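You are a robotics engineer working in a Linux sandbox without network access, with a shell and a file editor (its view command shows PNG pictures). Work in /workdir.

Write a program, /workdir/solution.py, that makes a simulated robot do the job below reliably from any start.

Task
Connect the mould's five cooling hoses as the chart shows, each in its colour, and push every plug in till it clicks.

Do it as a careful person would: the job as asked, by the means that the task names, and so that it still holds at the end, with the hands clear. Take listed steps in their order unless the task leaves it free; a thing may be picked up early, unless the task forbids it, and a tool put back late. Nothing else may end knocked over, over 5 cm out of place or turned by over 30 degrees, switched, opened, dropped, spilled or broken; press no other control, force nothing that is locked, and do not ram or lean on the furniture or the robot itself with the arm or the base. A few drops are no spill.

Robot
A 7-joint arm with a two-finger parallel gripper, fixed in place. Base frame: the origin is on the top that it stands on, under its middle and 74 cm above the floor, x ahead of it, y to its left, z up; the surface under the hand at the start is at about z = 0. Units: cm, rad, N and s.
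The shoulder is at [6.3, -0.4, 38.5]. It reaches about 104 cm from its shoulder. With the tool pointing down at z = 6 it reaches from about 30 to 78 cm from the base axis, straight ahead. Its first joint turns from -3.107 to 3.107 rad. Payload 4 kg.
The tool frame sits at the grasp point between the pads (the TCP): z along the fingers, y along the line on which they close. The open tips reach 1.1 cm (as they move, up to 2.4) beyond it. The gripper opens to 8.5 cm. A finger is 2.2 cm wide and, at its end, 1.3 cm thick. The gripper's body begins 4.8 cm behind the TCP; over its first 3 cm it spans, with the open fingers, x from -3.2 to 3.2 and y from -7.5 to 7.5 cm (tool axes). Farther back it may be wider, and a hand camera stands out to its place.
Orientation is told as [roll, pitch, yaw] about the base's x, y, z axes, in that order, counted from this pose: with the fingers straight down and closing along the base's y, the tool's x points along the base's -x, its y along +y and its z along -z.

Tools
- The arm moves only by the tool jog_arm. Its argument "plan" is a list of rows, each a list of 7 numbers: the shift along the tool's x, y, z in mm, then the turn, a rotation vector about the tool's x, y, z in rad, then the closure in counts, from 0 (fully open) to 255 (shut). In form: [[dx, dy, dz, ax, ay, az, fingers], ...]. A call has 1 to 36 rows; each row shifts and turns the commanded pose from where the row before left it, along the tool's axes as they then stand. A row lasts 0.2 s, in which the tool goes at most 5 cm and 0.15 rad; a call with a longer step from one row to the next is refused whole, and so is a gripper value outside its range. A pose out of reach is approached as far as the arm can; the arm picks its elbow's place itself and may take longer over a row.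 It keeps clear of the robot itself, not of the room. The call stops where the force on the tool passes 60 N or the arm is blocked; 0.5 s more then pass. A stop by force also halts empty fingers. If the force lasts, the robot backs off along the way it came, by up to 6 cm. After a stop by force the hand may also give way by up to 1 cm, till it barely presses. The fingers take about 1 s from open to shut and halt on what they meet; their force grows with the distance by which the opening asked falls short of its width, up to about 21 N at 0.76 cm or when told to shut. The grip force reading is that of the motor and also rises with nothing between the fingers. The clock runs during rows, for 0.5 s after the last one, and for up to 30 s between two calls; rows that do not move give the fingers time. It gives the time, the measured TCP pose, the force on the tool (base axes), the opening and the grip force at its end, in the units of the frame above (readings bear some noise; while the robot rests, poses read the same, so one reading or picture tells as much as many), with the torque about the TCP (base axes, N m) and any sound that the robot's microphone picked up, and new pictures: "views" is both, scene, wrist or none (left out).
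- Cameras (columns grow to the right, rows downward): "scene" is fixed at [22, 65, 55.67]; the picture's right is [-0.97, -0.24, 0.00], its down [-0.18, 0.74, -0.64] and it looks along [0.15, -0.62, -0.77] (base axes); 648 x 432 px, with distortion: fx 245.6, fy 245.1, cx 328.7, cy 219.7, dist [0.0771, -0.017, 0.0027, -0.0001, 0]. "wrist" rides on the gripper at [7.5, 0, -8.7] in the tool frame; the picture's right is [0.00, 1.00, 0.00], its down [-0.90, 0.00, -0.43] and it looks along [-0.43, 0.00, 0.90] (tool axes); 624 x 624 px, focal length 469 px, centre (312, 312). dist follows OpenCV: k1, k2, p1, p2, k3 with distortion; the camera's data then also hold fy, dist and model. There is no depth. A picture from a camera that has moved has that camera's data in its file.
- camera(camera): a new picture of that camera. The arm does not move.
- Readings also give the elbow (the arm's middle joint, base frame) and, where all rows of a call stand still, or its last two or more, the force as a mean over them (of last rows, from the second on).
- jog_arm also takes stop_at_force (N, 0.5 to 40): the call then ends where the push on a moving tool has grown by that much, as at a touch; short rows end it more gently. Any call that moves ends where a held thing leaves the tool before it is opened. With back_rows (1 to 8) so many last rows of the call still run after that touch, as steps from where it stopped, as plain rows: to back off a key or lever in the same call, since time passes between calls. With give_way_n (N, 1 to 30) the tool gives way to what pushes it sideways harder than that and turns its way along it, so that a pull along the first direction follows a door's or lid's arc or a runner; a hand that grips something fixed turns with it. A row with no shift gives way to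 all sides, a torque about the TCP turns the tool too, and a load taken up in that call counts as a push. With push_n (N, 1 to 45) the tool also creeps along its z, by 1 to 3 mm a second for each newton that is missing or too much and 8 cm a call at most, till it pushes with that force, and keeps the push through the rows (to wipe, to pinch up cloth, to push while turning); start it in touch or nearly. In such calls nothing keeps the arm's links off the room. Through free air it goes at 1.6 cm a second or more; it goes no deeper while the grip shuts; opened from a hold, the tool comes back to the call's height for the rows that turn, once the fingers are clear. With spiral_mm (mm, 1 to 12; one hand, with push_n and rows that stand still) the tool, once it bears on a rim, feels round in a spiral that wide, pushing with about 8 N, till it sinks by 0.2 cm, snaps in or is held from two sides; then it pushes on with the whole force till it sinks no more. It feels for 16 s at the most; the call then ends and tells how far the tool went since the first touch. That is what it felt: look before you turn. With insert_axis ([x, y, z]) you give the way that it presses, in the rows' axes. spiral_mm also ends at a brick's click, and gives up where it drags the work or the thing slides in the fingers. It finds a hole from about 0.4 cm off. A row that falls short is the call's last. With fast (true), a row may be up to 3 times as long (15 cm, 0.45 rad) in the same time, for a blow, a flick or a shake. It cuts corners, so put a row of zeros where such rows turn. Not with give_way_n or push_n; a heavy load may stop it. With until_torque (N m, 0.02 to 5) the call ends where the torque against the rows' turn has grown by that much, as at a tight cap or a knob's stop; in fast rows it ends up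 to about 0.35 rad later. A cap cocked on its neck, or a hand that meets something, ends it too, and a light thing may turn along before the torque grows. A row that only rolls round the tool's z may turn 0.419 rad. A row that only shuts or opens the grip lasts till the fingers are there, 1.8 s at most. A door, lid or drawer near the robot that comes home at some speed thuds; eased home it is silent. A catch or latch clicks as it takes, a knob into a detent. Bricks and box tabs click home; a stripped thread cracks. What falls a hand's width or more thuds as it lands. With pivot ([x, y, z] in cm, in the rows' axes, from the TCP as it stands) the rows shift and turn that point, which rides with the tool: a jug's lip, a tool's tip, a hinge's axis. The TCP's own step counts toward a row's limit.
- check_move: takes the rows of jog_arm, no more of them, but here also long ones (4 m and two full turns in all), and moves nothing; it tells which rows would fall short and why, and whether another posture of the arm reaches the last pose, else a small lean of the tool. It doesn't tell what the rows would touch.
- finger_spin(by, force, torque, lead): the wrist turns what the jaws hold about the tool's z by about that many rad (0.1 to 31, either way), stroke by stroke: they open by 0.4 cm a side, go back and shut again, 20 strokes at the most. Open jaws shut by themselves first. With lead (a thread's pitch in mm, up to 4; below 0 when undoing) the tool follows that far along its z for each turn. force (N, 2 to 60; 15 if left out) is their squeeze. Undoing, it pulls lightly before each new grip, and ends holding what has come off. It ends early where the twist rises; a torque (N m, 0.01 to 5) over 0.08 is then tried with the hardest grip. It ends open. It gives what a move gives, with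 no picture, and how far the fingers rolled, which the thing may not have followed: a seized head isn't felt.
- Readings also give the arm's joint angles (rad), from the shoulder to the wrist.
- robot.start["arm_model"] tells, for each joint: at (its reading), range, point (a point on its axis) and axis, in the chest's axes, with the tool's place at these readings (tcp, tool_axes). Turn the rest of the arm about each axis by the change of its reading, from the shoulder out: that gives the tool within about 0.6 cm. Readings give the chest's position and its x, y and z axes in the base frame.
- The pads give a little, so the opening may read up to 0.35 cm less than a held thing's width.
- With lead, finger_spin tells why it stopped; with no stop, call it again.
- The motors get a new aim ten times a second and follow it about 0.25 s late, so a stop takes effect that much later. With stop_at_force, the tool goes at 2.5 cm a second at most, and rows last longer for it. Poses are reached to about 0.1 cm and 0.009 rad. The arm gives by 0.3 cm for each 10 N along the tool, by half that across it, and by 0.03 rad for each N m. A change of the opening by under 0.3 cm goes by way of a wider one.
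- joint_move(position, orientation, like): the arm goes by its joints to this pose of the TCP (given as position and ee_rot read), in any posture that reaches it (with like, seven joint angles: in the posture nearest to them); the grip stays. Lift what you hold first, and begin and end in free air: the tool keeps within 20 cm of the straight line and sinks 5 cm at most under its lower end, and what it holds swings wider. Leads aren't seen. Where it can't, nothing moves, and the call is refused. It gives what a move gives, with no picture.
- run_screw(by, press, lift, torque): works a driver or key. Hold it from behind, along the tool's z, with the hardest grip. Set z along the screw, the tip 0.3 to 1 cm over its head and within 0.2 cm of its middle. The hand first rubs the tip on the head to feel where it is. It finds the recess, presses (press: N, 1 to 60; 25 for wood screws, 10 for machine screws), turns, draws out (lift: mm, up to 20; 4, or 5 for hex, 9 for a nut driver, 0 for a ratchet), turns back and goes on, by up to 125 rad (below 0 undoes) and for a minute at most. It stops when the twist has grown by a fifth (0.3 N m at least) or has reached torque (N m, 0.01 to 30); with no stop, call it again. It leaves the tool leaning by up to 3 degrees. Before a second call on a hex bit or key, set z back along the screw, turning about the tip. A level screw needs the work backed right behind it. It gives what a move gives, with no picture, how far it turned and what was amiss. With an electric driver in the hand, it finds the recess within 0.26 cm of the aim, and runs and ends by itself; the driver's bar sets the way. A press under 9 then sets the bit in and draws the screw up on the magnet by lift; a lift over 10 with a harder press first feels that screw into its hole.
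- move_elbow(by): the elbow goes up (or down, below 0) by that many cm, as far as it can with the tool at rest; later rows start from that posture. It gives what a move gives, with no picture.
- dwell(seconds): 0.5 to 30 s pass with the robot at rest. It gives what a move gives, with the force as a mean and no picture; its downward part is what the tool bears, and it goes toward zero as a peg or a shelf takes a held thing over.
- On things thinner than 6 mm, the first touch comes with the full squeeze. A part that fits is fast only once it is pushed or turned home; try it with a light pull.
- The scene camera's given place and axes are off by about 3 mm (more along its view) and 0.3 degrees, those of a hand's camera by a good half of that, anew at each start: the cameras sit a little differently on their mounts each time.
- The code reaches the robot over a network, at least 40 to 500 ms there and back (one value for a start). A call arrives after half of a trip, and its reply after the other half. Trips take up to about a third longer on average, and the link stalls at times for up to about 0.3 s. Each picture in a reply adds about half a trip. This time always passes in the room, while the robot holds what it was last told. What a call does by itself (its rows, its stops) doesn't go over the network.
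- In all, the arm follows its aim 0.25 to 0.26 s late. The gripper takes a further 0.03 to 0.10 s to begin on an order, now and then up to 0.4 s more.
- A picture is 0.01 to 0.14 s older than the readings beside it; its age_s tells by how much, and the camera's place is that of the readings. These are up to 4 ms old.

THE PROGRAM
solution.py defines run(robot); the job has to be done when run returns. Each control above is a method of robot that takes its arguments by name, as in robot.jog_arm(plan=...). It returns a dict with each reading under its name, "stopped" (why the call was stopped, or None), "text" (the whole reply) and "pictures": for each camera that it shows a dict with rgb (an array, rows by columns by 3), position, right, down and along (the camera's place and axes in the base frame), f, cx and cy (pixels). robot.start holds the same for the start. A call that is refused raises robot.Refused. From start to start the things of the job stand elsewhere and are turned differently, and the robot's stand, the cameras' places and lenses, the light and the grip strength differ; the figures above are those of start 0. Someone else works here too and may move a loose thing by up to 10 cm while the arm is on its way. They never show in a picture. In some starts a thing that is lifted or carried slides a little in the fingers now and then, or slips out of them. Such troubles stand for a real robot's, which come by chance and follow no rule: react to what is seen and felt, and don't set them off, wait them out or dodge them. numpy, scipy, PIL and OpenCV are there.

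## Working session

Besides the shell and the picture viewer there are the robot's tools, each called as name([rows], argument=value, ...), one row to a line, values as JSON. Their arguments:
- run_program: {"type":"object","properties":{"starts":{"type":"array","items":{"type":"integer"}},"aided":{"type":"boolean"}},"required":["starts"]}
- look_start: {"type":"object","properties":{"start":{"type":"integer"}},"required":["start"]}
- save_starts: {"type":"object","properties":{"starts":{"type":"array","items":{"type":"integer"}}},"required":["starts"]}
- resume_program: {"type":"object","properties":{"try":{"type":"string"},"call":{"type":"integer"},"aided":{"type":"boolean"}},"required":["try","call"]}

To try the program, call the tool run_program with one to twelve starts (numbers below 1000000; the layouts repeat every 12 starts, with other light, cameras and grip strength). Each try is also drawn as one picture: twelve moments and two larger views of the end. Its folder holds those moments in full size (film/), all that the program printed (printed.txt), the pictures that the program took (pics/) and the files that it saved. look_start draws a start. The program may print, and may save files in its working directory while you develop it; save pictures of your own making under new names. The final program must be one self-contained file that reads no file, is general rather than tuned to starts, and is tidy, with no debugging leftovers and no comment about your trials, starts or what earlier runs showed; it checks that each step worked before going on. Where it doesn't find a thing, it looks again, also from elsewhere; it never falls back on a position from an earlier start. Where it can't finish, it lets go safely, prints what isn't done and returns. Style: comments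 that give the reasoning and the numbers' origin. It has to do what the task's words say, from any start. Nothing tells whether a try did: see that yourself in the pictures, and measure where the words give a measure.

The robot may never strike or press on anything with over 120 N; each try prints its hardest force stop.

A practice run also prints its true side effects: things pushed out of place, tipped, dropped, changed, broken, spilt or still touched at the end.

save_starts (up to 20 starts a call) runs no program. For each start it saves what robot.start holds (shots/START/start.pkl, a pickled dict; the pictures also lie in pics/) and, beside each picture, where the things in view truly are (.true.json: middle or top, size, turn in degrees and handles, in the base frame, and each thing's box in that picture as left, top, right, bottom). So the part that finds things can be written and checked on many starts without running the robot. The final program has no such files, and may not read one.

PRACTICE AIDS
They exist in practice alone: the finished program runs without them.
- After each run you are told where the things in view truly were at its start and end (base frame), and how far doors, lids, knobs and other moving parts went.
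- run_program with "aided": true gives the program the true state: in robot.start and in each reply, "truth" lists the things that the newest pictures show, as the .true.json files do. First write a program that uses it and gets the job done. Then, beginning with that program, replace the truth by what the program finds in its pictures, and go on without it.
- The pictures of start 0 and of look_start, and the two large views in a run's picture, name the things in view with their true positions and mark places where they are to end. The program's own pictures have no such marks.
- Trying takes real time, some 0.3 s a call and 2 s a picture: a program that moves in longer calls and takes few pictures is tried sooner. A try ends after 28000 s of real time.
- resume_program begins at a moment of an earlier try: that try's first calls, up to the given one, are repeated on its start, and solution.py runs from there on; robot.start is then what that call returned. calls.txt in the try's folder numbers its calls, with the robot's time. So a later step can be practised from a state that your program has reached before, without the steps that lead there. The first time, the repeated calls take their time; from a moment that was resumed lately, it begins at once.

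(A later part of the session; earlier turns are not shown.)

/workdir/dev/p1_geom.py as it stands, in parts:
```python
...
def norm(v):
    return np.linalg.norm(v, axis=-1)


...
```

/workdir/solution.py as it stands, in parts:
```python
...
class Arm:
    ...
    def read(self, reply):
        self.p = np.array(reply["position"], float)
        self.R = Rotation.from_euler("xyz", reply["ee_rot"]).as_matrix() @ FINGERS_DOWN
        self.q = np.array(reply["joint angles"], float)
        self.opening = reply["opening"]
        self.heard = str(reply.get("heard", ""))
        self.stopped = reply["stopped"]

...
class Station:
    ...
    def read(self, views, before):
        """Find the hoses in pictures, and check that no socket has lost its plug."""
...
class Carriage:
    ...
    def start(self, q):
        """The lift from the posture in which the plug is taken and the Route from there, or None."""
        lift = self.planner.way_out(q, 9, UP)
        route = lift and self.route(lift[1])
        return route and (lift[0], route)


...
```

run_program(starts=[72,73,74,75,76,77,78,79,80,81,82,83], aided=false)

```text
start 72: the program ran to its end; ended at 1307 s after 543 calls; force stops 0; side effects: none; picture: runs/038_start72/film.png
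truly, at the start (base frame, cm): blue hose middle [38.4, 35.4, 0.8]; hose plug middle [61.6, 36.7, 0.8], turned 137.0 degrees; hose plug middle [16.4, 28.3, 1.5], turned -86.0 degrees; red hose middle [34.2, 33.9, 0.5]; hose plug middle [61.7, 32.8, 0.8], turned 160.0 degrees; hose plug middle [6.9, 36.7, 0.8], turned 174.0 degrees; blue hose middle [31.4, 28.6, 0.5]; hose plug middle [54.9, 28.8, 0.8], turned 7.0 degrees; hose plug middle [7.9, 28.9, 0.8], turned -7.0 degrees; black hose middle [36.4, 19.0, 0.5]; hose plug middle [51.9, 18.6, 0.8], turned 5.0 degrees; hose plug middle [20.9, 20.1, 0.8], turned -5.0 degrees; red hose middle [40.8, 21.1, 0.5]; hose plug middle [68.2, 17.8, 0.8], turned 143.0 degrees; hose plug middle [13.5, 24.3, 0.8], turned 180.0 degrees; hose chart middle [62.0, -6.5, 13.3], turned 178.0 degrees
truly, at the end (base frame, cm): blue hose middle [38.9, 8.4, 21.8]; hose plug middle [50.5, 8.2, 11.6], turned 60.0 degrees; hose plug middle [27.8, 8.2, 9.1], turned -137.0 degrees; red hose middle [32.5, 9.3, 24.0]; hose plug middle [44.5, 8.2, 11.6], turned -105.0 degrees; hose plug middle [22.2, 8.3, 9.1], turned 30.0 degrees; blue hose middle [35.6, 13.3, 22.4]; hose plug middle [44.5, 13.8, 11.6], turned -111.0 degrees; hose plug middle [27.8, 13.8, 9.1], turned 165.0 degrees; black hose middle [52.9, 14.3, 20.0]; hose plug middle [50.5, 13.9, 11.6], turned 80.0 degrees; hose plug middle [55.5, 13.8, 11.6], turned 14.0 degrees; red hose middle [38.3, 10.7, 22.3]; hose plug middle [55.5, 8.2, 11.6], turned -90.0 degrees; hose plug middle [22.2, 13.9, 9.1], turned 35.0 degrees

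start 73: the program ran to its end; ended at 1456 s after 524 calls; force stops 0; side effects: none; picture: runs/038_start73/film.png
truly, at the start (base frame, cm): blue hose middle [23.8, 63.5, 0.5]; hose plug middle [42.3, 77.8, 0.8], turned -151.0 degrees; hose plug middle [5.2, 49.3, 0.8], turned -151.0 degrees; red hose middle [15.7, 47.2, 1.0]; hose plug middle [25.4, 72.5, 1.0], turned -101.0 degrees; hose plug middle [0.8, 24.4, 0.8], turned 46.0 degrees; blue hose middle [19.8, 58.1, 0.8]; hose plug middle [32.3, 78.0, 0.8], turned 38.0 degrees; hose plug middle [6.1, 39.2, 0.8], turned 47.0 degrees; black hose middle [26.1, 48.1, 0.5]; hose plug middle [36.1, 60.0, 0.8], turned 113.0 degrees; hose plug middle [15.9, 36.4, 0.8], turned 47.0 degrees; red hose middle [21.1, 48.5, 0.7]; hose plug middle [41.6, 66.7, 0.8], turned 47.0 degrees; hose plug middle [-0.9, 32.0, 0.8], turned 39.0 degrees
truly, at the end (base frame, cm): blue hose middle [25.8, 38.2, 22.4]; hose plug middle [32.3, 44.8, 11.6], turned -105.0 degrees; hose plug middle [20.5, 33.0, 9.1], turned 131.0 degrees; red hose middle [30.5, 37.9, 22.4]; hose plug middle [44.1, 48.6, 11.6], turned -105.0 degrees; hose plug middle [16.6, 29.0, 9.1], turned 157.0 degrees; blue hose middle [32.2, 36.7, 21.8]; hose plug middle [40.5, 45.0, 11.6], turned -60.0 degrees; hose plug middle [24.4, 29.0, 9.1], turned 120.0 degrees; black hose middle [38.5, 51.0, 20.1]; hose plug middle [36.5, 49.0, 11.6], turned -34.0 degrees; hose plug middle [40.1, 52.5, 11.6], turned -179.0 degrees; red hose middle [29.1, 31.9, 24.0]; hose plug middle [36.3, 40.8, 11.6], turned 69.0 degrees; hose plug middle [20.5, 25.0, 9.1], turned 150.0 degrees

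start 74: the program ran to its end; ended at 1153 s after 519 calls; force stops 0; side effects: none; picture: runs/038_start74/film.png
truly, at the start (base frame, cm): blue hose middle [52.5, 45.8, 0.5]; hose plug middle [76.0, 46.8, 0.8], turned 178.0 degrees; hose plug middle [29.0, 45.2, 0.8], turned -167.0 degrees; red hose middle [56.5, 37.5, 0.5]; hose plug middle [83.6, 32.7, 0.8], turned 67.0 degrees; hose plug middle [29.3, 40.2, 0.8], turned 21.0 degrees; blue hose middle [45.4, 34.9, 0.7]; hose plug middle [68.5, 38.9, 0.8], turned -175.0 degrees; hose plug middle [22.3, 31.1, 0.8], turned -14.0 degrees; black hose middle [47.2, 29.4, 0.5]; hose plug middle [62.7, 29.3, 0.8], turned 0.0 degrees; hose plug middle [31.7, 29.4, 0.8], turned 1.0 degrees; red hose middle [55.9, 32.5, 0.7]; hose plug middle [83.3, 30.8, 0.8], turned 80.0 degrees; hose plug middle [28.7, 36.1, 0.8], turned 169.0 degrees; hose chart middle [89.0, 4.8, 13.3], turned -162.0 degrees
truly, at the end (base frame, cm): blue hose middle [49.0, 17.7, 21.8]; hose plug middle [60.5, 18.2, 11.6], turned -27.0 degrees; hose plug middle [37.8, 18.2, 9.1], turned 121.0 degrees; red hose middle [48.2, 20.8, 22.4]; hose plug middle [65.5, 18.3, 11.7], turned -136.0 degrees; hose plug middle [32.2, 23.8, 9.1], turned 36.0 degrees; blue hose middle [45.6, 24.3, 22.3]; hose plug middle [54.5, 23.8, 11.6], turned 31.0 degrees; hose plug middle [37.8, 23.8, 9.1], turned -27.0 degrees; black hose middle [63.2, 23.8, 20.1]; hose plug middle [60.5, 23.9, 11.6], turned -96.0 degrees; hose plug middle [65.5, 23.7, 11.6], turned 136.0 degrees; red hose middle [43.8, 19.9, 23.9]; hose plug middle [32.2, 18.3, 9.1], turned -36.0 degrees; hose plug middle [54.5, 18.2, 11.6], turned 120.0 degrees

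start 75: the program ran to its end; ended at 1239 s after 554 calls; force stops 0; side effects: none; picture: runs/038_start75/film.png
truly, at the start (base frame, cm): blue hose middle [28.1, 44.4, 0.5]; hose plug middle [44.6, 61.1, 0.8], turned -139.0 degrees; hose plug middle [11.3, 27.9, 0.8], turned -124.0 degrees; red hose middle [39.0, 48.6, 0.5]; hose plug middle [59.1, 67.5, 0.8], turned -151.0 degrees; hose plug middle [18.6, 30.2, 0.8], turned -135.0 degrees; blue hose middle [38.0, 29.4, 0.5]; hose plug middle [55.4, 45.2, 0.8], turned 58.0 degrees; hose plug middle [20.3, 13.9, 0.8], turned -87.0 degrees; black hose middle [46.3, 38.2, 1.0]; hose plug middle [54.8, 51.1, 0.8], turned 50.0 degrees; hose plug middle [36.4, 26.3, 0.9], turned -132.0 degrees; red hose middle [45.4, 43.7, 0.5]; hose plug middle [63.8, 64.1, 0.8], turned 123.0 degrees; hose plug middle [26.4, 23.8, 0.8], turned 61.0 degrees
truly, at the end (base frame, cm): blue hose middle [49.9, 25.8, 21.8]; hose plug middle [58.2, 34.4, 11.6], turned -61.0 degrees; hose plug middle [42.1, 18.4, 9.1], turned 73.0 degrees; red hose middle [45.1, 23.2, 23.9]; hose plug middle [38.2, 14.4, 9.1], turned 75.0 degrees; hose plug middle [54.0, 30.2, 11.6], turned 179.0 degrees; blue hose middle [44.3, 27.5, 22.3]; hose plug middle [50.0, 34.2, 11.6], turned 18.0 degrees; hose plug middle [38.2, 22.3, 9.1], turned 151.0 degrees; black hose middle [56.2, 40.6, 20.1]; hose plug middle [54.2, 38.4, 11.6], turned 10.0 degrees; hose plug middle [57.8, 41.9, 11.6], turned 165.0 degrees; red hose middle [48.0, 27.3, 22.2]; hose plug middle [61.7, 38.0, 11.6], turned -46.0 degrees; hose plug middle [34.2, 18.4, 9.1], turned 74.0 degrees

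start 76: the program ran to its end; ended at 1147 s after 487 calls; force stops 0; side effects: none; picture: runs/038_start76/film.png
truly, at the start (base frame, cm): blue hose middle [19.0, 61.3, 0.5]; hose plug middle [35.5, 78.1, 0.8], turned -139.0 degrees; hose plug middle [2.3, 44.8, 0.8], turned -124.0 degrees; red hose middle [16.8, 53.9, 0.5]; hose plug middle [36.1, 73.5, 0.8], turned -146.0 degrees; hose plug middle [-2.8, 34.6, 0.8], turned -133.0 degrees; blue hose middle [29.4, 55.4, 0.8]; hose plug middle [48.2, 69.3, 0.8], turned 42.0 degrees; hose plug middle [9.8, 42.5, 0.8], turned 39.0 degrees; black hose middle [30.0, 52.9, 0.5]; hose plug middle [38.7, 65.7, 0.8], turned 61.0 degrees; hose plug middle [20.1, 40.9, 0.8], turned 46.0 degrees; red hose middle [26.9, 54.0, 0.5]; hose plug middle [45.1, 74.6, 0.8], turned 55.0 degrees; hose plug middle [8.5, 33.7, 0.8], turned 34.0 degrees
truly, at the end (base frame, cm): blue hose middle [36.0, 40.1, 21.8]; hose plug middle [44.0, 48.5, 11.6], turned 85.0 degrees; hose plug middle [28.1, 32.6, 9.1], turned 138.0 degrees; red hose middle [32.7, 35.5, 24.1]; hose plug middle [39.8, 44.3, 11.6], turned 15.0 degrees; hose plug middle [24.1, 28.6, 9.1], turned 165.0 degrees; blue hose middle [29.9, 41.9, 22.4]; hose plug middle [35.9, 48.2, 11.6], turned 60.0 degrees; hose plug middle [24.0, 36.5, 9.1], turned 136.0 degrees; black hose middle [42.0, 53.7, 20.2]; hose plug middle [43.7, 56.1, 11.7], turned -2.0 degrees; hose plug middle [40.1, 52.5, 11.6], turned 110.0 degrees; red hose middle [33.6, 42.0, 22.2]; hose plug middle [47.6, 52.1, 11.6], turned -35.0 degrees; hose plug middle [20.1, 32.5, 9.2], turned 0.0 degrees

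start 77: the program ran to its end; ended at 1554 s after 584 calls; force stops 0; side effects: none; picture: runs/038_start77/film.png
truly, at the start (base frame, cm): blue hose middle [26.7, 48.5, 0.5]; hose plug middle [43.1, 65.3, 0.8], turned -139.0 degrees; hose plug middle [10.0, 32.0, 0.8], turned -124.0 degrees; red hose middle [34.9, 39.4, 1.0]; hose plug middle [49.5, 62.7, 0.8], turned 52.0 degrees; hose plug middle [18.7, 17.4, 0.8], turned 48.0 degrees; blue hose middle [40.5, 42.3, 0.7]; hose plug middle [59.3, 56.1, 0.8], turned 87.0 degrees; hose plug middle [19.3, 32.6, 0.8], turned 18.0 degrees; black hose middle [41.0, 39.2, 1.0]; hose plug middle [51.1, 51.0, 0.8], turned 142.0 degrees; hose plug middle [30.8, 27.6, 0.8], turned -44.0 degrees; red hose middle [37.4, 41.2, 0.5]; hose plug middle [56.3, 61.0, 0.8], turned 87.0 degrees; hose plug middle [16.1, 23.9, 0.8], turned 28.0 degrees
truly, at the end (base frame, cm): blue hose middle [42.5, 25.9, 21.8]; hose plug middle [51.1, 34.4, 11.6], turned -60.0 degrees; hose plug middle [35.1, 18.4, 9.1], turned 32.0 degrees; red hose middle [41.1, 27.9, 22.3]; hose plug middle [54.7, 38.0, 11.6], turned 14.0 degrees; hose plug middle [27.2, 18.4, 9.1], turned 142.0 degrees; blue hose middle [36.8, 27.8, 22.4]; hose plug middle [42.9, 34.2, 11.6], turned -49.0 degrees; hose plug middle [31.1, 22.4, 9.1], turned -164.0 degrees; black hose middle [48.6, 40.6, 20.1]; hose plug middle [47.1, 38.5, 11.6], turned -142.0 degrees; hose plug middle [50.7, 41.9, 11.6], turned -58.0 degrees; red hose middle [38.2, 22.0, 24.0]; hose plug middle [46.9, 30.2, 11.6], turned 132.0 degrees; hose plug middle [31.1, 14.4, 9.1], turned 76.0 degrees

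start 78: the program ran to its end; ended at 1598 s after 657 calls; force stops 0; side effects: none; picture: runs/038_start78/film.png
truly, at the start (base frame, cm): blue hose middle [13.8, 48.6, 0.5]; hose plug middle [29.7, 65.9, 0.8], turned -137.0 degrees; hose plug middle [-2.4, 31.5, 0.8], turned -121.0 degrees; red hose middle [12.8, 43.4, 0.5]; hose plug middle [31.9, 63.2, 0.8], turned -150.0 degrees; hose plug middle [-6.7, 24.0, 0.8], turned -132.0 degrees; blue hose middle [17.0, 42.4, 0.5]; hose plug middle [33.5, 59.2, 0.8], turned 62.0 degrees; hose plug middle [0.2, 25.9, 0.8], turned -117.0 degrees; black hose middle [22.4, 41.2, 1.0]; hose plug middle [34.7, 50.4, 0.8], turned 37.0 degrees; hose plug middle [8.4, 34.7, 1.4], turned 137.0 degrees; red hose middle [24.8, 44.4, 0.5]; hose plug middle [42.5, 65.5, 0.8], turned -163.0 degrees; hose plug middle [7.0, 23.4, 0.8], turned -116.0 degrees
truly, at the end (base frame, cm): blue hose middle [32.5, 29.7, 21.8]; hose plug middle [40.5, 38.0, 11.6], turned 77.0 degrees; hose plug middle [24.5, 21.9, 9.1], turned 151.0 degrees; red hose middle [28.0, 26.1, 24.0]; hose plug middle [36.3, 33.7, 11.6], turned -69.0 degrees; hose plug middle [20.5, 18.0, 9.1], turned -60.0 degrees; blue hose middle [27.0, 30.0, 22.2]; hose plug middle [32.3, 37.7, 11.6], turned -59.0 degrees; hose plug middle [20.5, 25.8, 9.1], turned 127.0 degrees; black hose middle [37.9, 43.9, 20.1]; hose plug middle [36.5, 42.0, 11.6], turned -135.0 degrees; hose plug middle [40.1, 45.5, 11.6], turned -59.0 degrees; red hose middle [29.6, 31.8, 22.4]; hose plug middle [44.0, 41.5, 11.6], turned -120.0 degrees; hose plug middle [16.6, 21.9, 9.1], turned 112.0 degrees
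Looking again: something is in the fingers' way.

start 79: the program ran to its end; ended at 1691 s after 654 calls; force stops 0; side effects: none; picture: runs/038_start79/film.png
truly, at the start (base frame, cm): blue hose middle [23.3, 64.5, 0.5]; hose plug middle [40.4, 80.6, 0.8], turned -142.0 degrees; hose plug middle [5.9, 48.7, 0.8], turned -122.0 degrees; red hose middle [18.7, 47.5, 0.9]; hose plug middle [41.6, 61.4, 1.1], turned 170.0 degrees; hose plug middle [0.0, 27.7, 0.8], turned -42.0 degrees; blue hose middle [20.5, 51.3, 0.8]; hose plug middle [37.6, 67.2, 0.8], turned 64.0 degrees; hose plug middle [1.5, 37.7, 0.8], turned 61.0 degrees; black hose middle [26.5, 47.5, 0.5]; hose plug middle [37.0, 58.8, 0.8], turned -89.0 degrees; hose plug middle [15.7, 36.3, 0.8], turned 46.0 degrees; red hose middle [23.8, 47.9, 0.5]; hose plug middle [41.3, 69.2, 0.8], turned 93.0 degrees; hose plug middle [6.0, 26.9, 0.8], turned 11.0 degrees
truly, at the end (base frame, cm): blue hose middle [36.6, 39.8, 21.8]; hose plug middle [44.1, 48.6, 11.6], turned 16.0 degrees; hose plug middle [28.0, 32.5, 9.1], turned 165.0 degrees; red hose middle [34.2, 41.5, 22.3]; hose plug middle [47.6, 52.1, 11.6], turned -91.0 degrees; hose plug middle [20.1, 32.5, 9.1], turned -89.0 degrees; blue hose middle [29.5, 41.9, 22.3]; hose plug middle [35.9, 48.3, 11.6], turned 59.0 degrees; hose plug middle [24.0, 36.5, 9.1], turned 134.0 degrees; black hose middle [41.5, 55.0, 20.1]; hose plug middle [43.7, 56.1, 11.6], turned 73.0 degrees; hose plug middle [40.0, 52.6, 11.6], turned 137.0 degrees; red hose middle [31.9, 35.5, 24.0]; hose plug middle [39.8, 44.3, 11.6], turned -105.0 degrees; hose plug middle [24.0, 28.5, 9.1], turned -69.0 degrees
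Looking again: the plug has slid in the fingers.

start 80: the program ran to its end; ended at 1189 s after 527 calls; force stops 0; side effects: none; picture: runs/038_start80/film.png
truly, at the start (base frame, cm): blue hose middle [53.8, -23.5, 0.5]; hose plug middle [69.5, -40.8, 0.8], turned 123.0 degrees; hose plug middle [39.9, -4.7, 0.8], turned 125.0 degrees; red hose middle [42.0, -13.3, 0.7]; hose plug middle [64.9, -27.7, 0.8], turned 157.0 degrees; hose plug middle [23.5, 6.6, 0.8], turned -157.0 degrees; blue hose middle [36.6, -13.9, 0.5]; hose plug middle [54.4, -29.4, 0.8], turned 134.0 degrees; hose plug middle [19.1, 1.8, 0.8], turned 151.0 degrees; black hose middle [36.9, -22.7, 0.9]; hose plug middle [46.1, -35.2, 0.8], turned -59.0 degrees; hose plug middle [26.9, -10.9, 0.9], turned 133.0 degrees; red hose middle [36.7, -21.1, 0.5]; hose plug middle [57.4, -38.8, 0.8], turned 119.0 degrees; hose plug middle [14.6, -4.9, 0.8], turned 173.0 degrees
truly, at the end (base frame, cm): blue hose middle [29.6, -31.9, 21.8]; hose plug middle [38.0, -40.5, 11.6], turned -166.0 degrees; hose plug middle [22.0, -24.4, 9.1], turned -13.0 degrees; red hose middle [25.1, -27.9, 24.0]; hose plug middle [33.7, -36.3, 11.6], turned -166.0 degrees; hose plug middle [18.0, -20.5, 9.1], turned -29.0 degrees; blue hose middle [30.4, -27.1, 22.3]; hose plug middle [37.7, -32.3, 11.6], turned -151.0 degrees; hose plug middle [25.9, -20.5, 9.1], turned 72.0 degrees; black hose middle [44.0, -38.5, 20.1]; hose plug middle [42.0, -36.5, 11.6], turned -107.0 degrees; hose plug middle [45.5, -40.1, 11.6], turned 90.0 degrees; red hose middle [32.3, -29.7, 22.3]; hose plug middle [41.5, -44.0, 11.6], turned -75.0 degrees; hose plug middle [21.9, -16.5, 9.1], turned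 105.0 degrees

start 81: the program ran to its end; ended at 1474 s after 655 calls; force stops 0; side effects: none; picture: runs/038_start81/film.png
truly, at the start (base frame, cm): blue hose middle [61.3, -32.3, 0.5]; hose plug middle [79.1, -47.7, 0.8], turned 134.0 degrees; hose plug middle [43.8, -16.6, 0.8], turned 151.0 degrees; red hose middle [46.8, -21.4, 0.5]; hose plug middle [65.6, -41.4, 0.8], turned 118.0 degrees; hose plug middle [28.4, -1.0, 0.8], turned 136.0 degrees; blue hose middle [41.9, -30.3, 0.5]; hose plug middle [61.5, -43.2, 0.8], turned 142.0 degrees; hose plug middle [22.4, -17.1, 0.8], turned 159.0 degrees; black hose middle [48.2, -43.7, 0.5]; hose plug middle [39.1, -31.1, 0.8], turned -59.0 degrees; red hose middle [48.6, -30.6, 0.5]; hose plug middle [69.6, -48.4, 0.8], turned 125.0 degrees; hose plug middle [28.0, -12.4, 0.8], turned 142.0 degrees
truly, at the end (base frame, cm): blue hose middle [36.0, -36.4, 22.3]; hose plug middle [29.5, -31.1, 9.1], turned -93.0 degrees; hose plug middle [41.3, -42.9, 11.6], turned 75.0 degrees; red hose middle [34.7, -40.7, 22.3]; hose plug middle [45.1, -54.6, 11.6], turned -136.0 degrees; hose plug middle [25.5, -27.1, 9.1], turned -15.0 degrees; blue hose middle [33.1, -43.3, 21.8]; hose plug middle [41.5, -51.1, 11.6], turned -69.0 degrees; hose plug middle [25.5, -35.0, 9.1], turned 61.0 degrees; black hose middle [51.6, -41.9, 0.5]; hose plug middle [57.8, -56.0, 0.8], turned -142.0 degrees; hose plug middle [44.5, -29.1, 0.8], turned 65.0 degrees; red hose middle [28.9, -39.1, 24.0]; hose plug middle [37.3, -46.9, 11.6], turned -15.0 degrees; hose plug middle [21.5, -31.1, 9.1], turned 46.0 degrees
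Looking again: the hose is caught.
Looking again: the plug has slipped out of the fingers.
Looking again: the plug has slipped out of the fingers.
Looking again: the hose is caught.
Looking again: the hose is caught.
Looking again: a black hose is trapped.
Looking again: a black hose is trapped.
Giving up: a black hose is trapped.
Not done: the black hose from 4 to 1.

start 82: the program ran to its end; ended at 1096 s after 458 calls; force stops 0; side effects: none; picture: runs/038_start82/film.png
truly, at the start (base frame, cm): blue hose middle [61.9, 25.0, 0.5]; hose plug middle [85.4, 25.2, 0.8], turned 176.0 degrees; hose plug middle [38.4, 25.2, 0.8], turned -169.0 degrees; red hose middle [43.7, 22.2, 0.5]; hose plug middle [71.2, 21.9, 0.8], turned 166.0 degrees; hose plug middle [16.2, 23.1, 0.8], turned -179.0 degrees; blue hose middle [47.0, 18.0, 0.5]; hose plug middle [70.5, 18.2, 0.8], turned 176.0 degrees; hose plug middle [23.5, 18.2, 0.8], turned -170.0 degrees; black hose middle [59.5, 13.1, 0.5]; hose plug middle [74.9, 14.7, 0.8], turned 9.0 degrees; hose plug middle [44.0, 12.4, 0.8], turned -2.0 degrees; red hose middle [49.5, 11.2, 0.5]; hose plug middle [76.9, 12.8, 0.8], turned 166.0 degrees; hose plug middle [22.0, 11.1, 0.8], turned 176.0 degrees
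truly, at the end (base frame, cm): blue hose middle [45.8, 3.4, 22.3]; hose plug middle [54.5, 3.8, 11.6], turned 24.0 degrees; hose plug middle [37.8, 3.8, 9.1], turned 105.0 degrees; red hose middle [42.6, -1.2, 24.0]; hose plug middle [54.5, -1.8, 11.6], turned -106.0 degrees; hose plug middle [32.2, -1.7, 9.1], turned 30.0 degrees; blue hose middle [48.5, -2.1, 21.8]; hose plug middle [60.5, -1.8, 11.6], turned -106.0 degrees; hose plug middle [37.8, -1.7, 9.1], turned 61.0 degrees; black hose middle [63.4, 4.0, 20.1]; hose plug middle [65.5, 3.8, 11.6], turned -43.0 degrees; hose plug middle [60.5, 3.9, 11.6], turned 147.0 degrees; red hose middle [48.6, 0.3, 22.3]; hose plug middle [65.5, -1.8, 11.6], turned -23.0 degrees; hose plug middle [32.2, 3.8, 9.1], turned 106.0 degrees

start 83: the program ran to its end; ended at 1107 s after 495 calls; force stops 0; side effects: none; picture: runs/038_start83/film.png
truly, at the start (base frame, cm): blue hose middle [56.6, -10.0, 0.5]; hose plug middle [33.0, -10.0, 0.8], turned -4.0 degrees; hose plug middle [80.1, -10.3, 0.8], turned 11.0 degrees; red hose middle [52.4, 3.2, 0.5]; hose plug middle [24.9, 3.4, 0.8], turned -25.0 degrees; hose plug middle [79.8, 3.8, 0.8], turned -3.0 degrees; blue hose middle [46.1, 7.3, 5.9]; hose plug middle [41.8, 25.7, 2.4], turned -147.0 degrees; hose plug middle [60.5, -7.5, 0.9], turned 57.0 degrees; black hose middle [53.4, 6.4, 0.5]; hose plug middle [37.9, 7.1, 0.8], turned 179.0 degrees; hose plug middle [68.9, 5.5, 0.8], turned 176.0 degrees; red hose middle [45.3, -1.2, 0.5]; hose plug middle [18.6, -6.8, 0.8], turned 2.0 degrees; hose plug middle [72.6, 0.3, 0.8], turned 4.0 degrees; hose chart middle [37.4, 36.7, 13.3], turned 5.0 degrees
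truly, at the end (base frame, cm): blue hose middle [56.2, 17.3, 21.8]; hose plug middle [44.5, 16.8, 11.6], turned 143.0 degrees; hose plug middle [67.2, 16.8, 9.1], turned -75.0 degrees; red hose middle [62.5, 16.5, 24.0]; hose plug middle [50.5, 16.8, 11.6], turned 73.0 degrees; hose plug middle [72.8, 16.8, 9.1], turned -150.0 degrees; blue hose middle [59.3, 10.4, 22.4]; hose plug middle [50.5, 11.2, 11.6], turned -105.0 degrees; hose plug middle [67.2, 11.1, 9.1], turned 51.0 degrees; black hose middle [41.7, 11.3, 20.2]; hose plug middle [39.5, 11.2, 11.6], turned 121.0 degrees; hose plug middle [44.5, 11.2, 11.6], turned -74.0 degrees; red hose middle [56.3, 14.0, 22.2]; hose plug middle [39.5, 16.8, 11.6], turned -150.0 degrees; hose plug middle [72.8, 11.2, 9.1], turned -90.0 degrees
```

```bash
cd /workdir; ls runs/038_start72 runs/038_start72/film; python3 - <<'E'
import cv2,numpy as np
print(cv2.imread('/workdir/runs/038_start72/film.png').shape)
E
```

```text
runs/038_start72:
calls.txt
film
film.png
pics
printed.txt
solution.py

runs/038_start72/film:
00_0s.png
01_42s.png
02_88s.png
03_131s.png
04_220s.png
05_308s.png
06_430s.png
07_596s.png
08_826s.png
09_970s.png
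10_1140s.png
11_1307s.png
(1000, 1280, 3)
```

View /workdir/runs/038_start83/film.png

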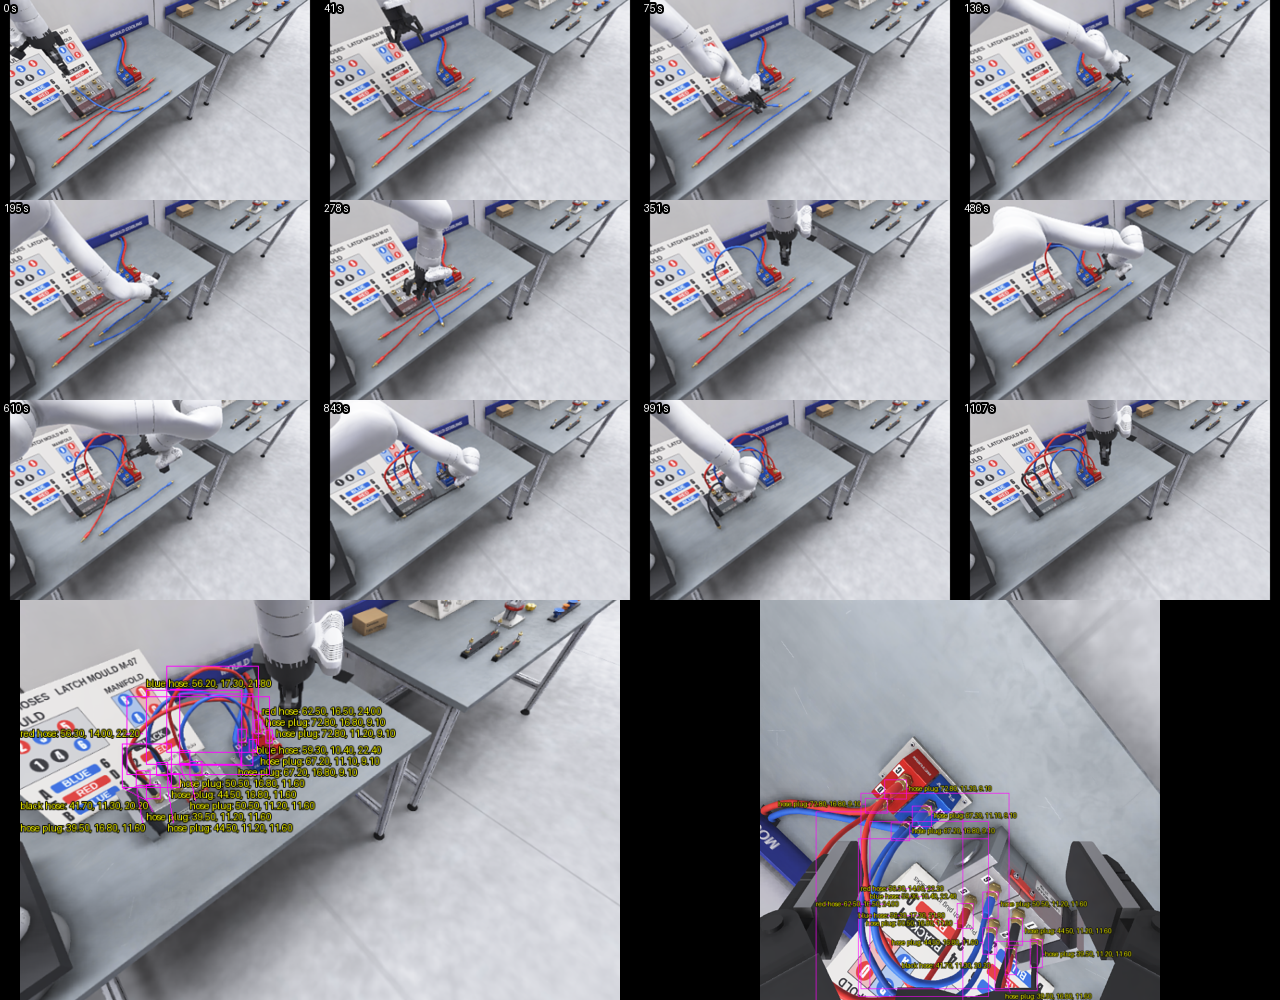

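```bash
cd /workdir; cat > dev/chk.py <<'E'
# chk.py : lines "start colour x y z x y z ..." on stdin; names the sockets of each hose from the true plug middles
import sys, numpy as np
P = {"5": (-5.5, -2.8, 11.6), "3": (0.5, -2.8, 11.6), "2": (5.5, -2.8, 11.6), "6": (-5.5, 2.8, 11.6), "4": (0.5, 2.8, 11.6), "1": (5.5, 2.8, 11.6),
     "D": (-27.8, -2.8, 9.1), "B": (-22.2, -2.8, 9.1), "C": (-27.8, 2.8, 9.1), "A": (-22.2, 2.8, 9.1)}
N = list(P); Q = np.array([P[n] for n in N])
for l in sys.stdin:
    w = l.split(); cols = w[1::7]; X = np.array([[float(v) for v in w[2 + 7 * i:8 + 7 * i]] for i in range(5)]).reshape(10, 3)
    best = None
    for a in np.radians(np.arange(0, 360, .25)):
        R = np.array([[np.cos(a), -np.sin(a), 0], [np.sin(a), np.cos(a), 0], [0, 0, 1]]); Y = Q @ R.T; Y[:, :2] += X[:, :2].mean(0) - Y[:, :2].mean(0)
        d = np.linalg.norm(X[:, None] - Y, axis=-1); e = d.min(1).max()
        if best is None or e < best[0]: best = (e, d.argmin(1))
    got = sorted(c + ':' + ''.join(sorted(N[k] for k in best[1][2 * i:2 * i + 2])) for i, c in enumerate(cols))
    print(w[0], 'worst %.2f' % best[0], got, 'OK' if got == sorted(['b:3B', 'r:5D', 'r:2C', 'b:6A', 'k:14']) and best[0] < .3 else 'NO')
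E
python3 dev/chk.py <<'E'
72 b 50.5 8.2 11.6 27.8 8.2 9.1 r 44.5 8.2 11.6 22.2 8.3 9.1 b 44.5 13.8 11.6 27.8 13.8 9.1 k 50.5 13.9 11.6 55.5 13.8 11.6 r 55.5 8.2 11.6 22.2 13.9 9.1
73 b 32.3 44.8 11.6 20.5 33.0 9.1 r 44.1 48.6 11.6 16.6 29.0 9.1 b 40.5 45.0 11.6 24.4 29.0 9.1 k 36.5 49.0 11.6 40.1 52.5 11.6 r 36.3 40.8 11.6 20.5 25.0 9.1
74 b 60.5 18.2 11.6 37.8 18.2 9.1 r 65.5 18.3 11.7 32.2 23.8 9.1 b 54.5 23.8 11.6 37.8 23.8 9.1 k 60.5 23.9 11.6 65.5 23.7 11.6 r 32.2 18.3 9.1 54.5 18.2 11.6
75 b 58.2 34.4 11.6 42.1 18.4 9.1 r 38.2 14.4 9.1 54.0 30.2 11.6 b 50.0 34.2 11.6 38.2 22.3 9.1 k 54.2 38.4 11.6 57.8 41.9 11.6 r 61.7 38.0 11.6 34.2 18.4 9.1
76 b 44.0 48.5 11.6 28.1 32.6 9.1 r 39.8 44.3 11.6 24.1 28.6 9.1 b 35.9 48.2 11.6 24.0 36.5 9.1 k 43.7 56.1 11.7 40.1 52.5 11.6 r 47.6 52.1 11.6 20.1 32.5 9.2
77 b 51.1 34.4 11.6 35.1 18.4 9.1 r 54.7 38.0 11.6 27.2 18.4 9.1 b 42.9 34.2 11.6 31.1 22.4 9.1 k 47.1 38.5 11.6 50.7 41.9 11.6 r 46.9 30.2 11.6 31.1 14.4 9.1
78 b 40.5 38.0 11.6 24.5 21.9 9.1 r 36.3 33.7 11.6 20.5 18.0 9.1 b 32.3 37.7 11.6 20.5 25.8 9.1 k 36.5 42.0 11.6 40.1 45.5 11.6 r 44.0 41.5 11.6 16.6 21.9 9.1
79 b 44.1 48.6 11.6 28.0 32.5 9.1 r 47.6 52.1 11.6 20.1 32.5 9.1 b 35.9 48.3 11.6 24.0 36.5 9.1 k 43.7 56.1 11.6 40.0 52.6 11.6 r 39.8 44.3 11.6 24.0 28.5 9.1
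80 b 38.0 -40.5 11.6 22.0 -24.4 9.1 r 33.7 -36.3 11.6 18.0 -20.5 9.1 b 37.7 -32.3 11.6 25.9 -20.5 9.1 k 42.0 -36.5 11.6 45.5 -40.1 11.6 r 41.5 -44.0 11.6 21.9 -16.5 9.1
82 b 54.5 3.8 11.6 37.8 3.8 9.1 r 54.5 -1.8 11.6 32.2 -1.7 9.1 b 60.5 -1.8 11.6 37.8 -1.7 9.1 k 65.5 3.8 11.6 60.5 3.9 11.6 r 65.5 -1.8 11.6 32.2 3.8 9.1
83 b 44.5 16.8 11.6 67.2 16.8 9.1 r 50.5 16.8 11.6 72.8 16.8 9.1 b 50.5 11.2 11.6 67.2 11.1 9.1 k 39.5 11.2 11.6 44.5 11.2 11.6 r 39.5 16.8 11.6 72.8 11.2 9.1
E
python3 - <<'E'
import cv2,glob,numpy as np
o=[]
for n in range(72,84):
    fs=sorted(glob.glob(f'/workdir/runs/038_start{n}/pics/*wrist.png'),key=lambda s:int(s.split('/')[-1].split('_')[0]))
    im=cv2.imread(sorted(glob.glob(f'/workdir/runs/038_start{n}/film/11_*'))[0]); im=cv2.resize(im,(480,320),interpolation=cv2.INTER_AREA)
    cv2.putText(im,str(n),(4,22),0,0.8,(0,255,255),2); o.append(im)
cv2.imwrite('/workdir/v/a.png',np.vstack([np.hstack(o[i:i+4]) for i in (0,4,8)]))
E
grep -il "thud" runs/038_start*/calls.txt; head -5 runs/038_start72/calls.txt | cut -c1-250
```

```text
72 worst 0.07 ['b:3B', 'b:6A', 'k:14', 'r:2C', 'r:5D'] OK
73 worst 0.06 ['b:3B', 'b:6A', 'k:14', 'r:2C', 'r:5D'] OK
74 worst 0.13 ['b:3B', 'b:6A', 'k:14', 'r:2C', 'r:5D'] OK
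75 worst 0.05 ['b:3B', 'b:6A', 'k:14', 'r:2C', 'r:5D'] OK
76 worst 0.12 ['b:3B', 'b:6A', 'k:14', 'r:2C', 'r:5D'] OK
77 worst 0.10 ['b:3B', 'b:6A', 'k:14', 'r:2C', 'r:5D'] OK
78 worst 0.09 ['b:3B', 'b:6A', 'k:14', 'r:2C', 'r:5D'] OK
79 worst 0.11 ['b:3B', 'b:6A', 'k:14', 'r:2C', 'r:5D'] OK
80 worst 0.07 ['b:3B', 'b:6A', 'k:14', 'r:2C', 'r:5D'] OK
82 worst 0.07 ['b:3B', 'b:6A', 'k:14', 'r:2C', 'r:5D'] OK
83 worst 0.09 ['b:3B', 'b:6A', 'k:14', 'r:2C', 'r:5D'] OK
1 1.1 s jog_arm
2 5.2 s joint_move
3 6.6 s joint_move
4 6.8 s camera
5 10.2 s joint_move
```

View /workdir/v/a.png

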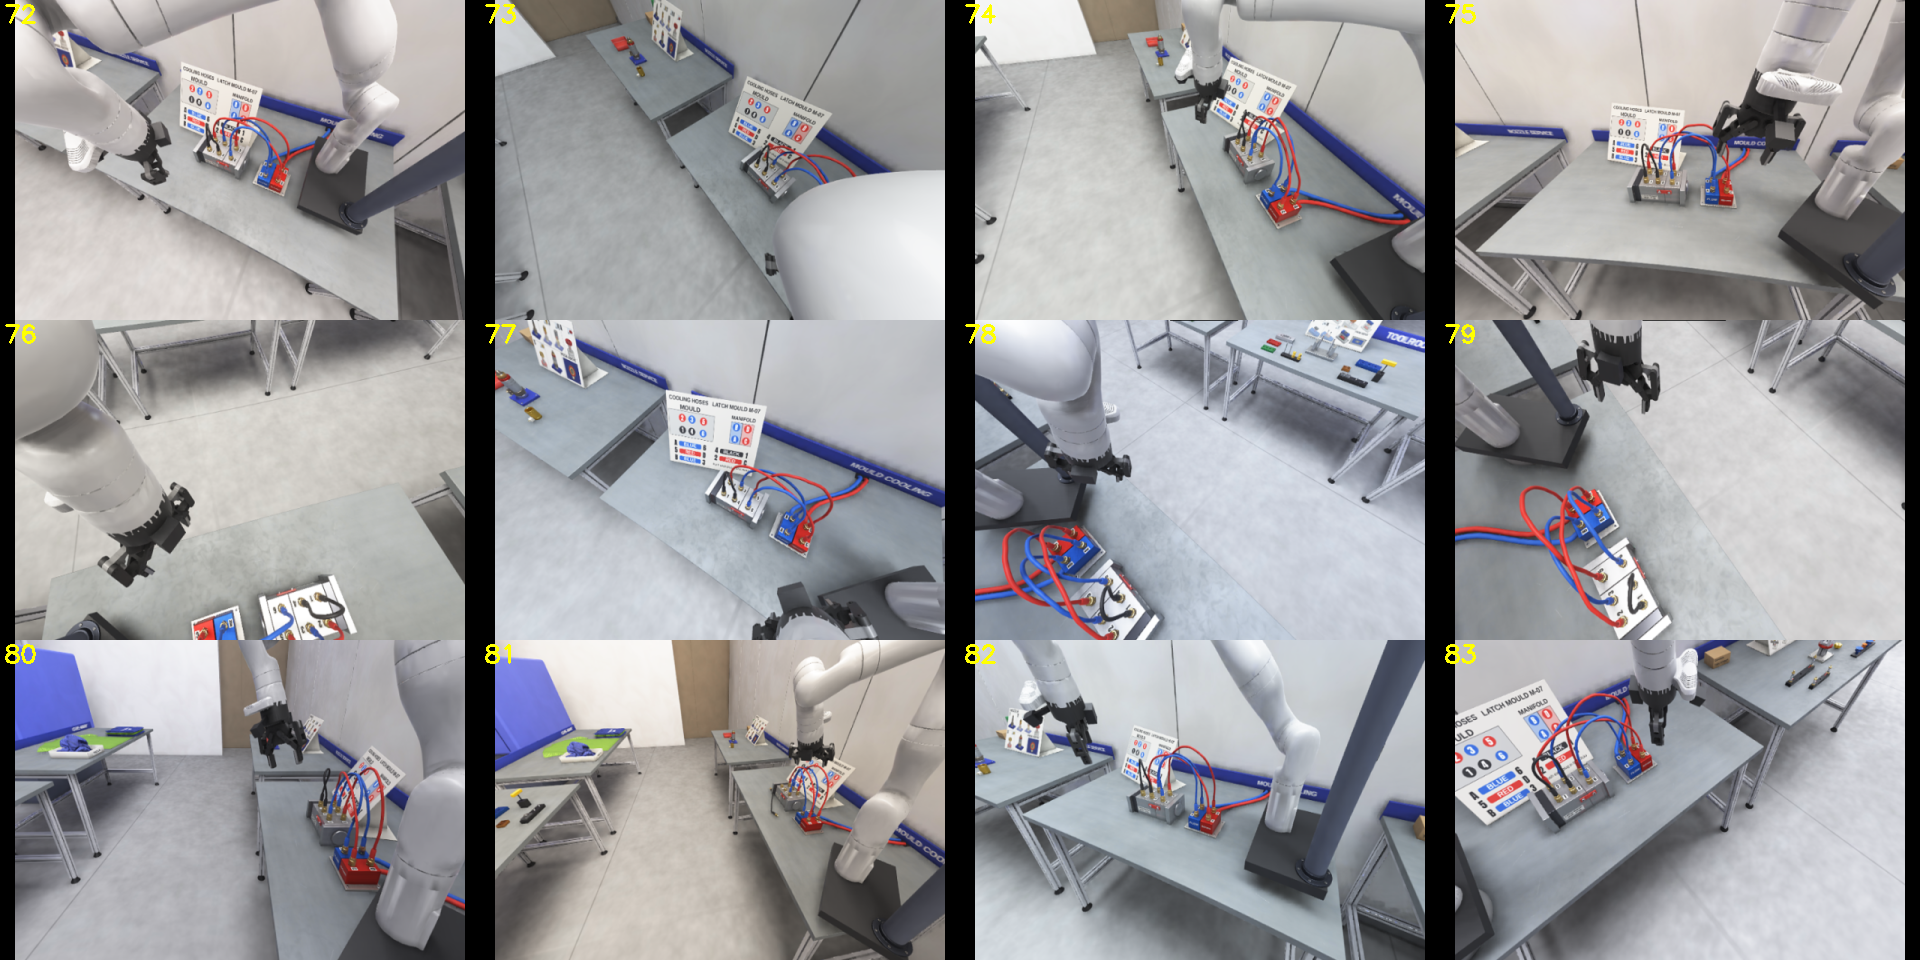

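```bash
cd /workdir; cmp solution.py final_v1.py; grep -n "#" solution.py | sed 's/^\([0-9]*\):.*#/\1 #/' | cut -c1-130; grep -n -B3 -A1 "^# ------" solution.py | grep -c . ; python3 - <<'E'
import re
s=open('/workdir/solution.py').read()
print(re.findall(r'\n{4,}',s), [m.start() for m in re.finditer(r'[ \t]+\n',s)])
E
```

```text
24 # ---------------------------------------------------------------- the job
26 # The lines printed on the chart, in working order. The hand works from the bench's front, so
27 # the hoses of the back row go in first, then the one that crosses the rows, then the front row.
34 # Sizes of the parts, measured with the hand camera.
35 # between the plugs
37 # With one plug seated, the hose arches over and the other plug comes to rest about this far
38 # from it, dipping by this angle. It follows from the hose's length and stiffness.
40 # about the height to which a connected hose rises
41 # counted from the hose's end
44 # Socket mouths in their block's frame: u along the bench away from the manifold,
45 # v across it to the front, z over the bench.
52 # the tool's axes at roll = pitch = yaw = 0
53 # the gripper's full opening
126 # ---------------------------------------------------------------- the arm
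141 # postures that the robot wouldn't go to
160 # 30 cm, the hand's length, count as much as one radian. A pose is reached at
161 # 0.004 of that, which is the 0.1 cm to which the arm itself gets there.
169 # the elbow stays bent the same way
195 # the wrist is 31 cm behind the TCP
196 # hand down at mid reach
223 # The rest of the hand: palm, body, plug box, camera and its arm, wrist module, wrist.
267 # its plate
268 # the arm's foot and shoulder
269 # the pole on the plate
270 # high up, the robot keeps this far from it
279 # the TCP, the tool's axes and the joint angles
280 # index tells to which of the goals it leads
281 # The point that a held hose leads to, how far from there it lets the hand go, and how much
282 # it is drawn that way rather than hanging down.
298 # A path may bow out by so much along the bench, to the front and upwards.
309 # the links, with 1 cm to spare
343 # 2.5 cm to spare is wanted and half of it needed, but the ends may lie closer to something.
356 # that would lift the tail
357 # The hose's bearing round the plug: at half a turn it would wind round the hand.
426 # Short straight moves, by jog_arm.
465 # Long moves, planned in joint space and run by joint_move.
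476 # fingertips, camera, wrist
500 # back the way it came, off whatever it met
518 # ---------------------------------------------------------------- pictures
527 # remap takes no more than 32767 positions to a row, so they are folded into rows of 1024.
546 # The bench is grey, so the weakly coloured pixels tell the cast and the exposure.
552 # Colours are ratios to the strongest channel, so that shade doesn't change them. Each ramp
553 # lies between the value of the grey steel and that of the thing's own surface.
562 # Brass as round blobs, with the highlights on it filled in.
634 # ---------------------------------------------------------------- the sockets
636 # the manifold's middle from the mould's, near enough for a first look
652 # the face, and beyond the hex
659 # no socket is as far as the margin from the mould's middle
701 # The bore's radius is 0.42 cm: one ring of samples lies inside it, one on the brass round it.
707 # Along each spoke, the edge is where the bore has turned half as light as its surround.
731 # The mount is said to be off by about 0.2 cm and 0.003 rad; that holds what the views leave free.
740 # 2 px are 0.13 cm there
744 # ---------------------------------------------------------------- plugs in pictures
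799 # A tip that points at the camera shows its far rim in outline.
853 # Stages for fit_plug: each searches about as far as the one before may have left the plug off.
871 # The pads let it slide along itself more easily than across, and hardly tilt.
905 # The sockets are brass too.
927 # ---------------------------------------------------------------- hoses in pictures
929 # of a traced hose
930 # a hose that is plain in the pictures comes to a price of 0.1 to 0.3, a lost one to over 0.5
955 # What fewer than two pictures show is neither ruled out nor confirmed.
980 # A springy hose changes its bend but slowly.
987 # no arch is higher
989 # No place may hold many ways, so that both branches at a crossing live on.
1069 # The strides don't measure the length exactly, so it may sit a little either way.
1138 # No more hoses can lie loose than the chart has lines not yet begun.
1144 # ---------------------------------------------------------------- ways to hold
1146 # The pads are 2.2 cm wide and end 2.35 cm beyond the TCP when nearly shut. On a leaning
1147 # hand this corner of them is the one that reaches down round a plug.
1149 # the opening on the way in: 0.4 cm to spare on each side of a sleeve
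1151 # of the fingers towards the tip, from square on
1152 # round the plug, from straight above
1166 # The pads' other corner may lead by 1.5 cm at most, or it would land on the socket, and
1167 # where they touch the plug by 0.85 cm, or they would bear on its hex.
1172 # The pads stop 0.13 cm short of what is below, since poses are reached to 0.1 cm.
1188 # The pads are placed to a millimetre or two, and are meant to come down to the bench.
1192 # The hand may brush a hose aside, but the pads mustn't land on one or take it in.
1201 # At 45 degrees the hand clears the bench when taking the plug and the block when seating it.
1220 # ---------------------------------------------------------------- the station
1225 # Camera places and what they aim at, in the mould's frame: two from the front and two from
1226 # above. The hoses run along u, so it is this difference that tells their height.
1230 # The bores show dark, and so can be measured, from 15 to 35 degrees off their axis.
1233 # Where to look for the mould: a turn from the hand's first bearing, and a distance within reach.
1240 # the big things among those, which hide what lies behind them
1243 # the sockets whose plugs have clicked in
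1244 # the bench is known to reach this far to the front
1279 # The place may be out of reach or too near the robot, so others round it will do, at a price.
1290 # Wide open, the fingers leave most of the picture free. Only up here can they catch no hose.
1305 # The wall's place isn't known yet, so the arm mustn't go round behind its foot.
1315 # the mould's six sockets alone would fit either way round
1329 # Different rolls tell the camera's mounting error from the blocks' places.
1333 # Six sightings give four times the readings that a block's pose has unknowns.
1348 # the end plates
1349 # the locating ring
1350 # the latch
1351 # the manifold's foot
1354 # The chart, 42 cm wide and 27 high, stands loose somewhere behind the mould.
1356 # the wall
1381 # From either side, a plug shows against the bench rather than against the dark mould.
1401 # The coloured lines that feed the manifold come from the wall, where no loose hose can lie.
1427 # ---------------------------------------------------------------- choosing the next move
1429 # of a seated nipple
1430 # A plug to take and the socket for it. risk is the part of the price that moving the hose first could save.
1432 # A hose to take at one Pose, lift by rise and lay down at another; descent holds the poses
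1433 # by which the hand comes down.
1470 # The short hose hangs clear of the bench from its first plug; the long ones drag their tails.
1474 # where the hand stands; the front is at 90 degrees
1477 # it falls to where its plug last leant: make that in front of the mould, off the hand
1481 # A hose that leaves on the hand's side comes to lie on the fingers; a whole arch rises above them.
1489 # The plug is measured again 7 cm before the socket, where its hose doesn't hide it.
1524 # (what, where) of the holds tried since a plug was last seated
1525 # by colour, how often a hose didn't come along
1535 # A hose that has held back three times is trapped, and isn't forced.
1541 # A loose hose on the blocks would be caught under the arches.
1564 # no more than 20 cm of a tail can be drawn out
1568 # Seating a plug.
1574 # The tail of a hose that is begun mustn't be mixed up with a plug of its twin.
1593 # At the edge of the arm's reach, a socket may be served at one lean alone.
1602 # alike for all holds of a lean
1624 # Its sockets are neighbours: a plug in the nearer stands between the arm and the other.
1626 # A tail that has to be pushed may buckle and end anywhere; one that is drawn follows.
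1633 # Moving a hose so that its plugs lie free.
1645 # counted from the front
1656 # Lanes 3 cm apart, a hose and a finger, between the blocks' front and the bench's edge.
1664 # an end may land 7 cm to a side, and nothing would keep it on the bench
1667 # It won't land exactly there, so the places to either side count too.
1685 # A thin hose turns to fit the pads, so they may be set askew to keep the hand off a block.
1692 # A traced hose may lie 1 cm lower than it seems; the pads should reach past it even so.
1708 # The farther from the pinch, the more a plug lags behind.
1712 # To come out from under another hose, it is taken well away from the crossing.
1726 # some from each half
1754 # 5 cm clear the other hoses
1755 # A tail droops by 0.6 of its length. From behind the blocks, it has to pass over them.
1765 # on each point's side
1766 # Held level, the long side hangs 10 cm out, and its tip 5 cm short of its length down.
1767 # Tilted up, it arches farther out, which spares the arm's reach; so does going less high.
1772 # What lies on or behind the blocks must be drawn over them, or over the arch that it rests on.
1793 # ---------------------------------------------------------------- the work
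1798 # moves in a row that seat no plug
1799 # a held sleeve reads 1.4 to 1.55 cm; more is the hex or a plug gripped askew
1805 # for what is in the fingers: the Pose at which it was taken, and its Planner
1810 # well above everything, before the joints are moved
1812 # The most plugs seated so far, the rounds since, and those in a row that failed or found no move.
1825 # three looks in a row have shown nothing to try
1838 # A hose that is brushed pushes back with a few newtons; more is something hard.
1856 # the hose reads 0.65 cm, a hex 1.8
1892 # the hanging hose swings to its side
1903 # The hose may lie on the hand, which therefore leaves level, and to the side away from it.
1936 # one picture will do, if less well
1942 # From afar a plug is placed to within 1 cm. One that is much farther off has been moved.
1945 # Measured from so near, the plug's place needs less to spare than when the hold was chosen.
1961 # Farther off, the pads would bear on the sleeve's taper or with their edge, and let it pivot.
1980 # The picture and the grip tell the tip's place about equally well, and least well along
1981 # the fingers. Each poke goes where the bore most likely is, given those that missed.
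1990 # the socket's lead-in takes a tip that is 0.2 cm off
1994 # so many pokes cover the socket's face
2001 # deeper than the lead-in and the tip's error together
2012 # The catch takes at 13 to 17 N. More is no use once the fingers have slid down the plug.
2016 # It jams if it sits askew in the fingers. The socket holds it upright while they take it anew.
2025 # A locked plug holds the hand back; a loose one comes out with under 2 N.
2026 # The first 1.5 cm may go into easing the push.
2030 # back through the catch's play
2039 # out of the socket first
59
[] []
```

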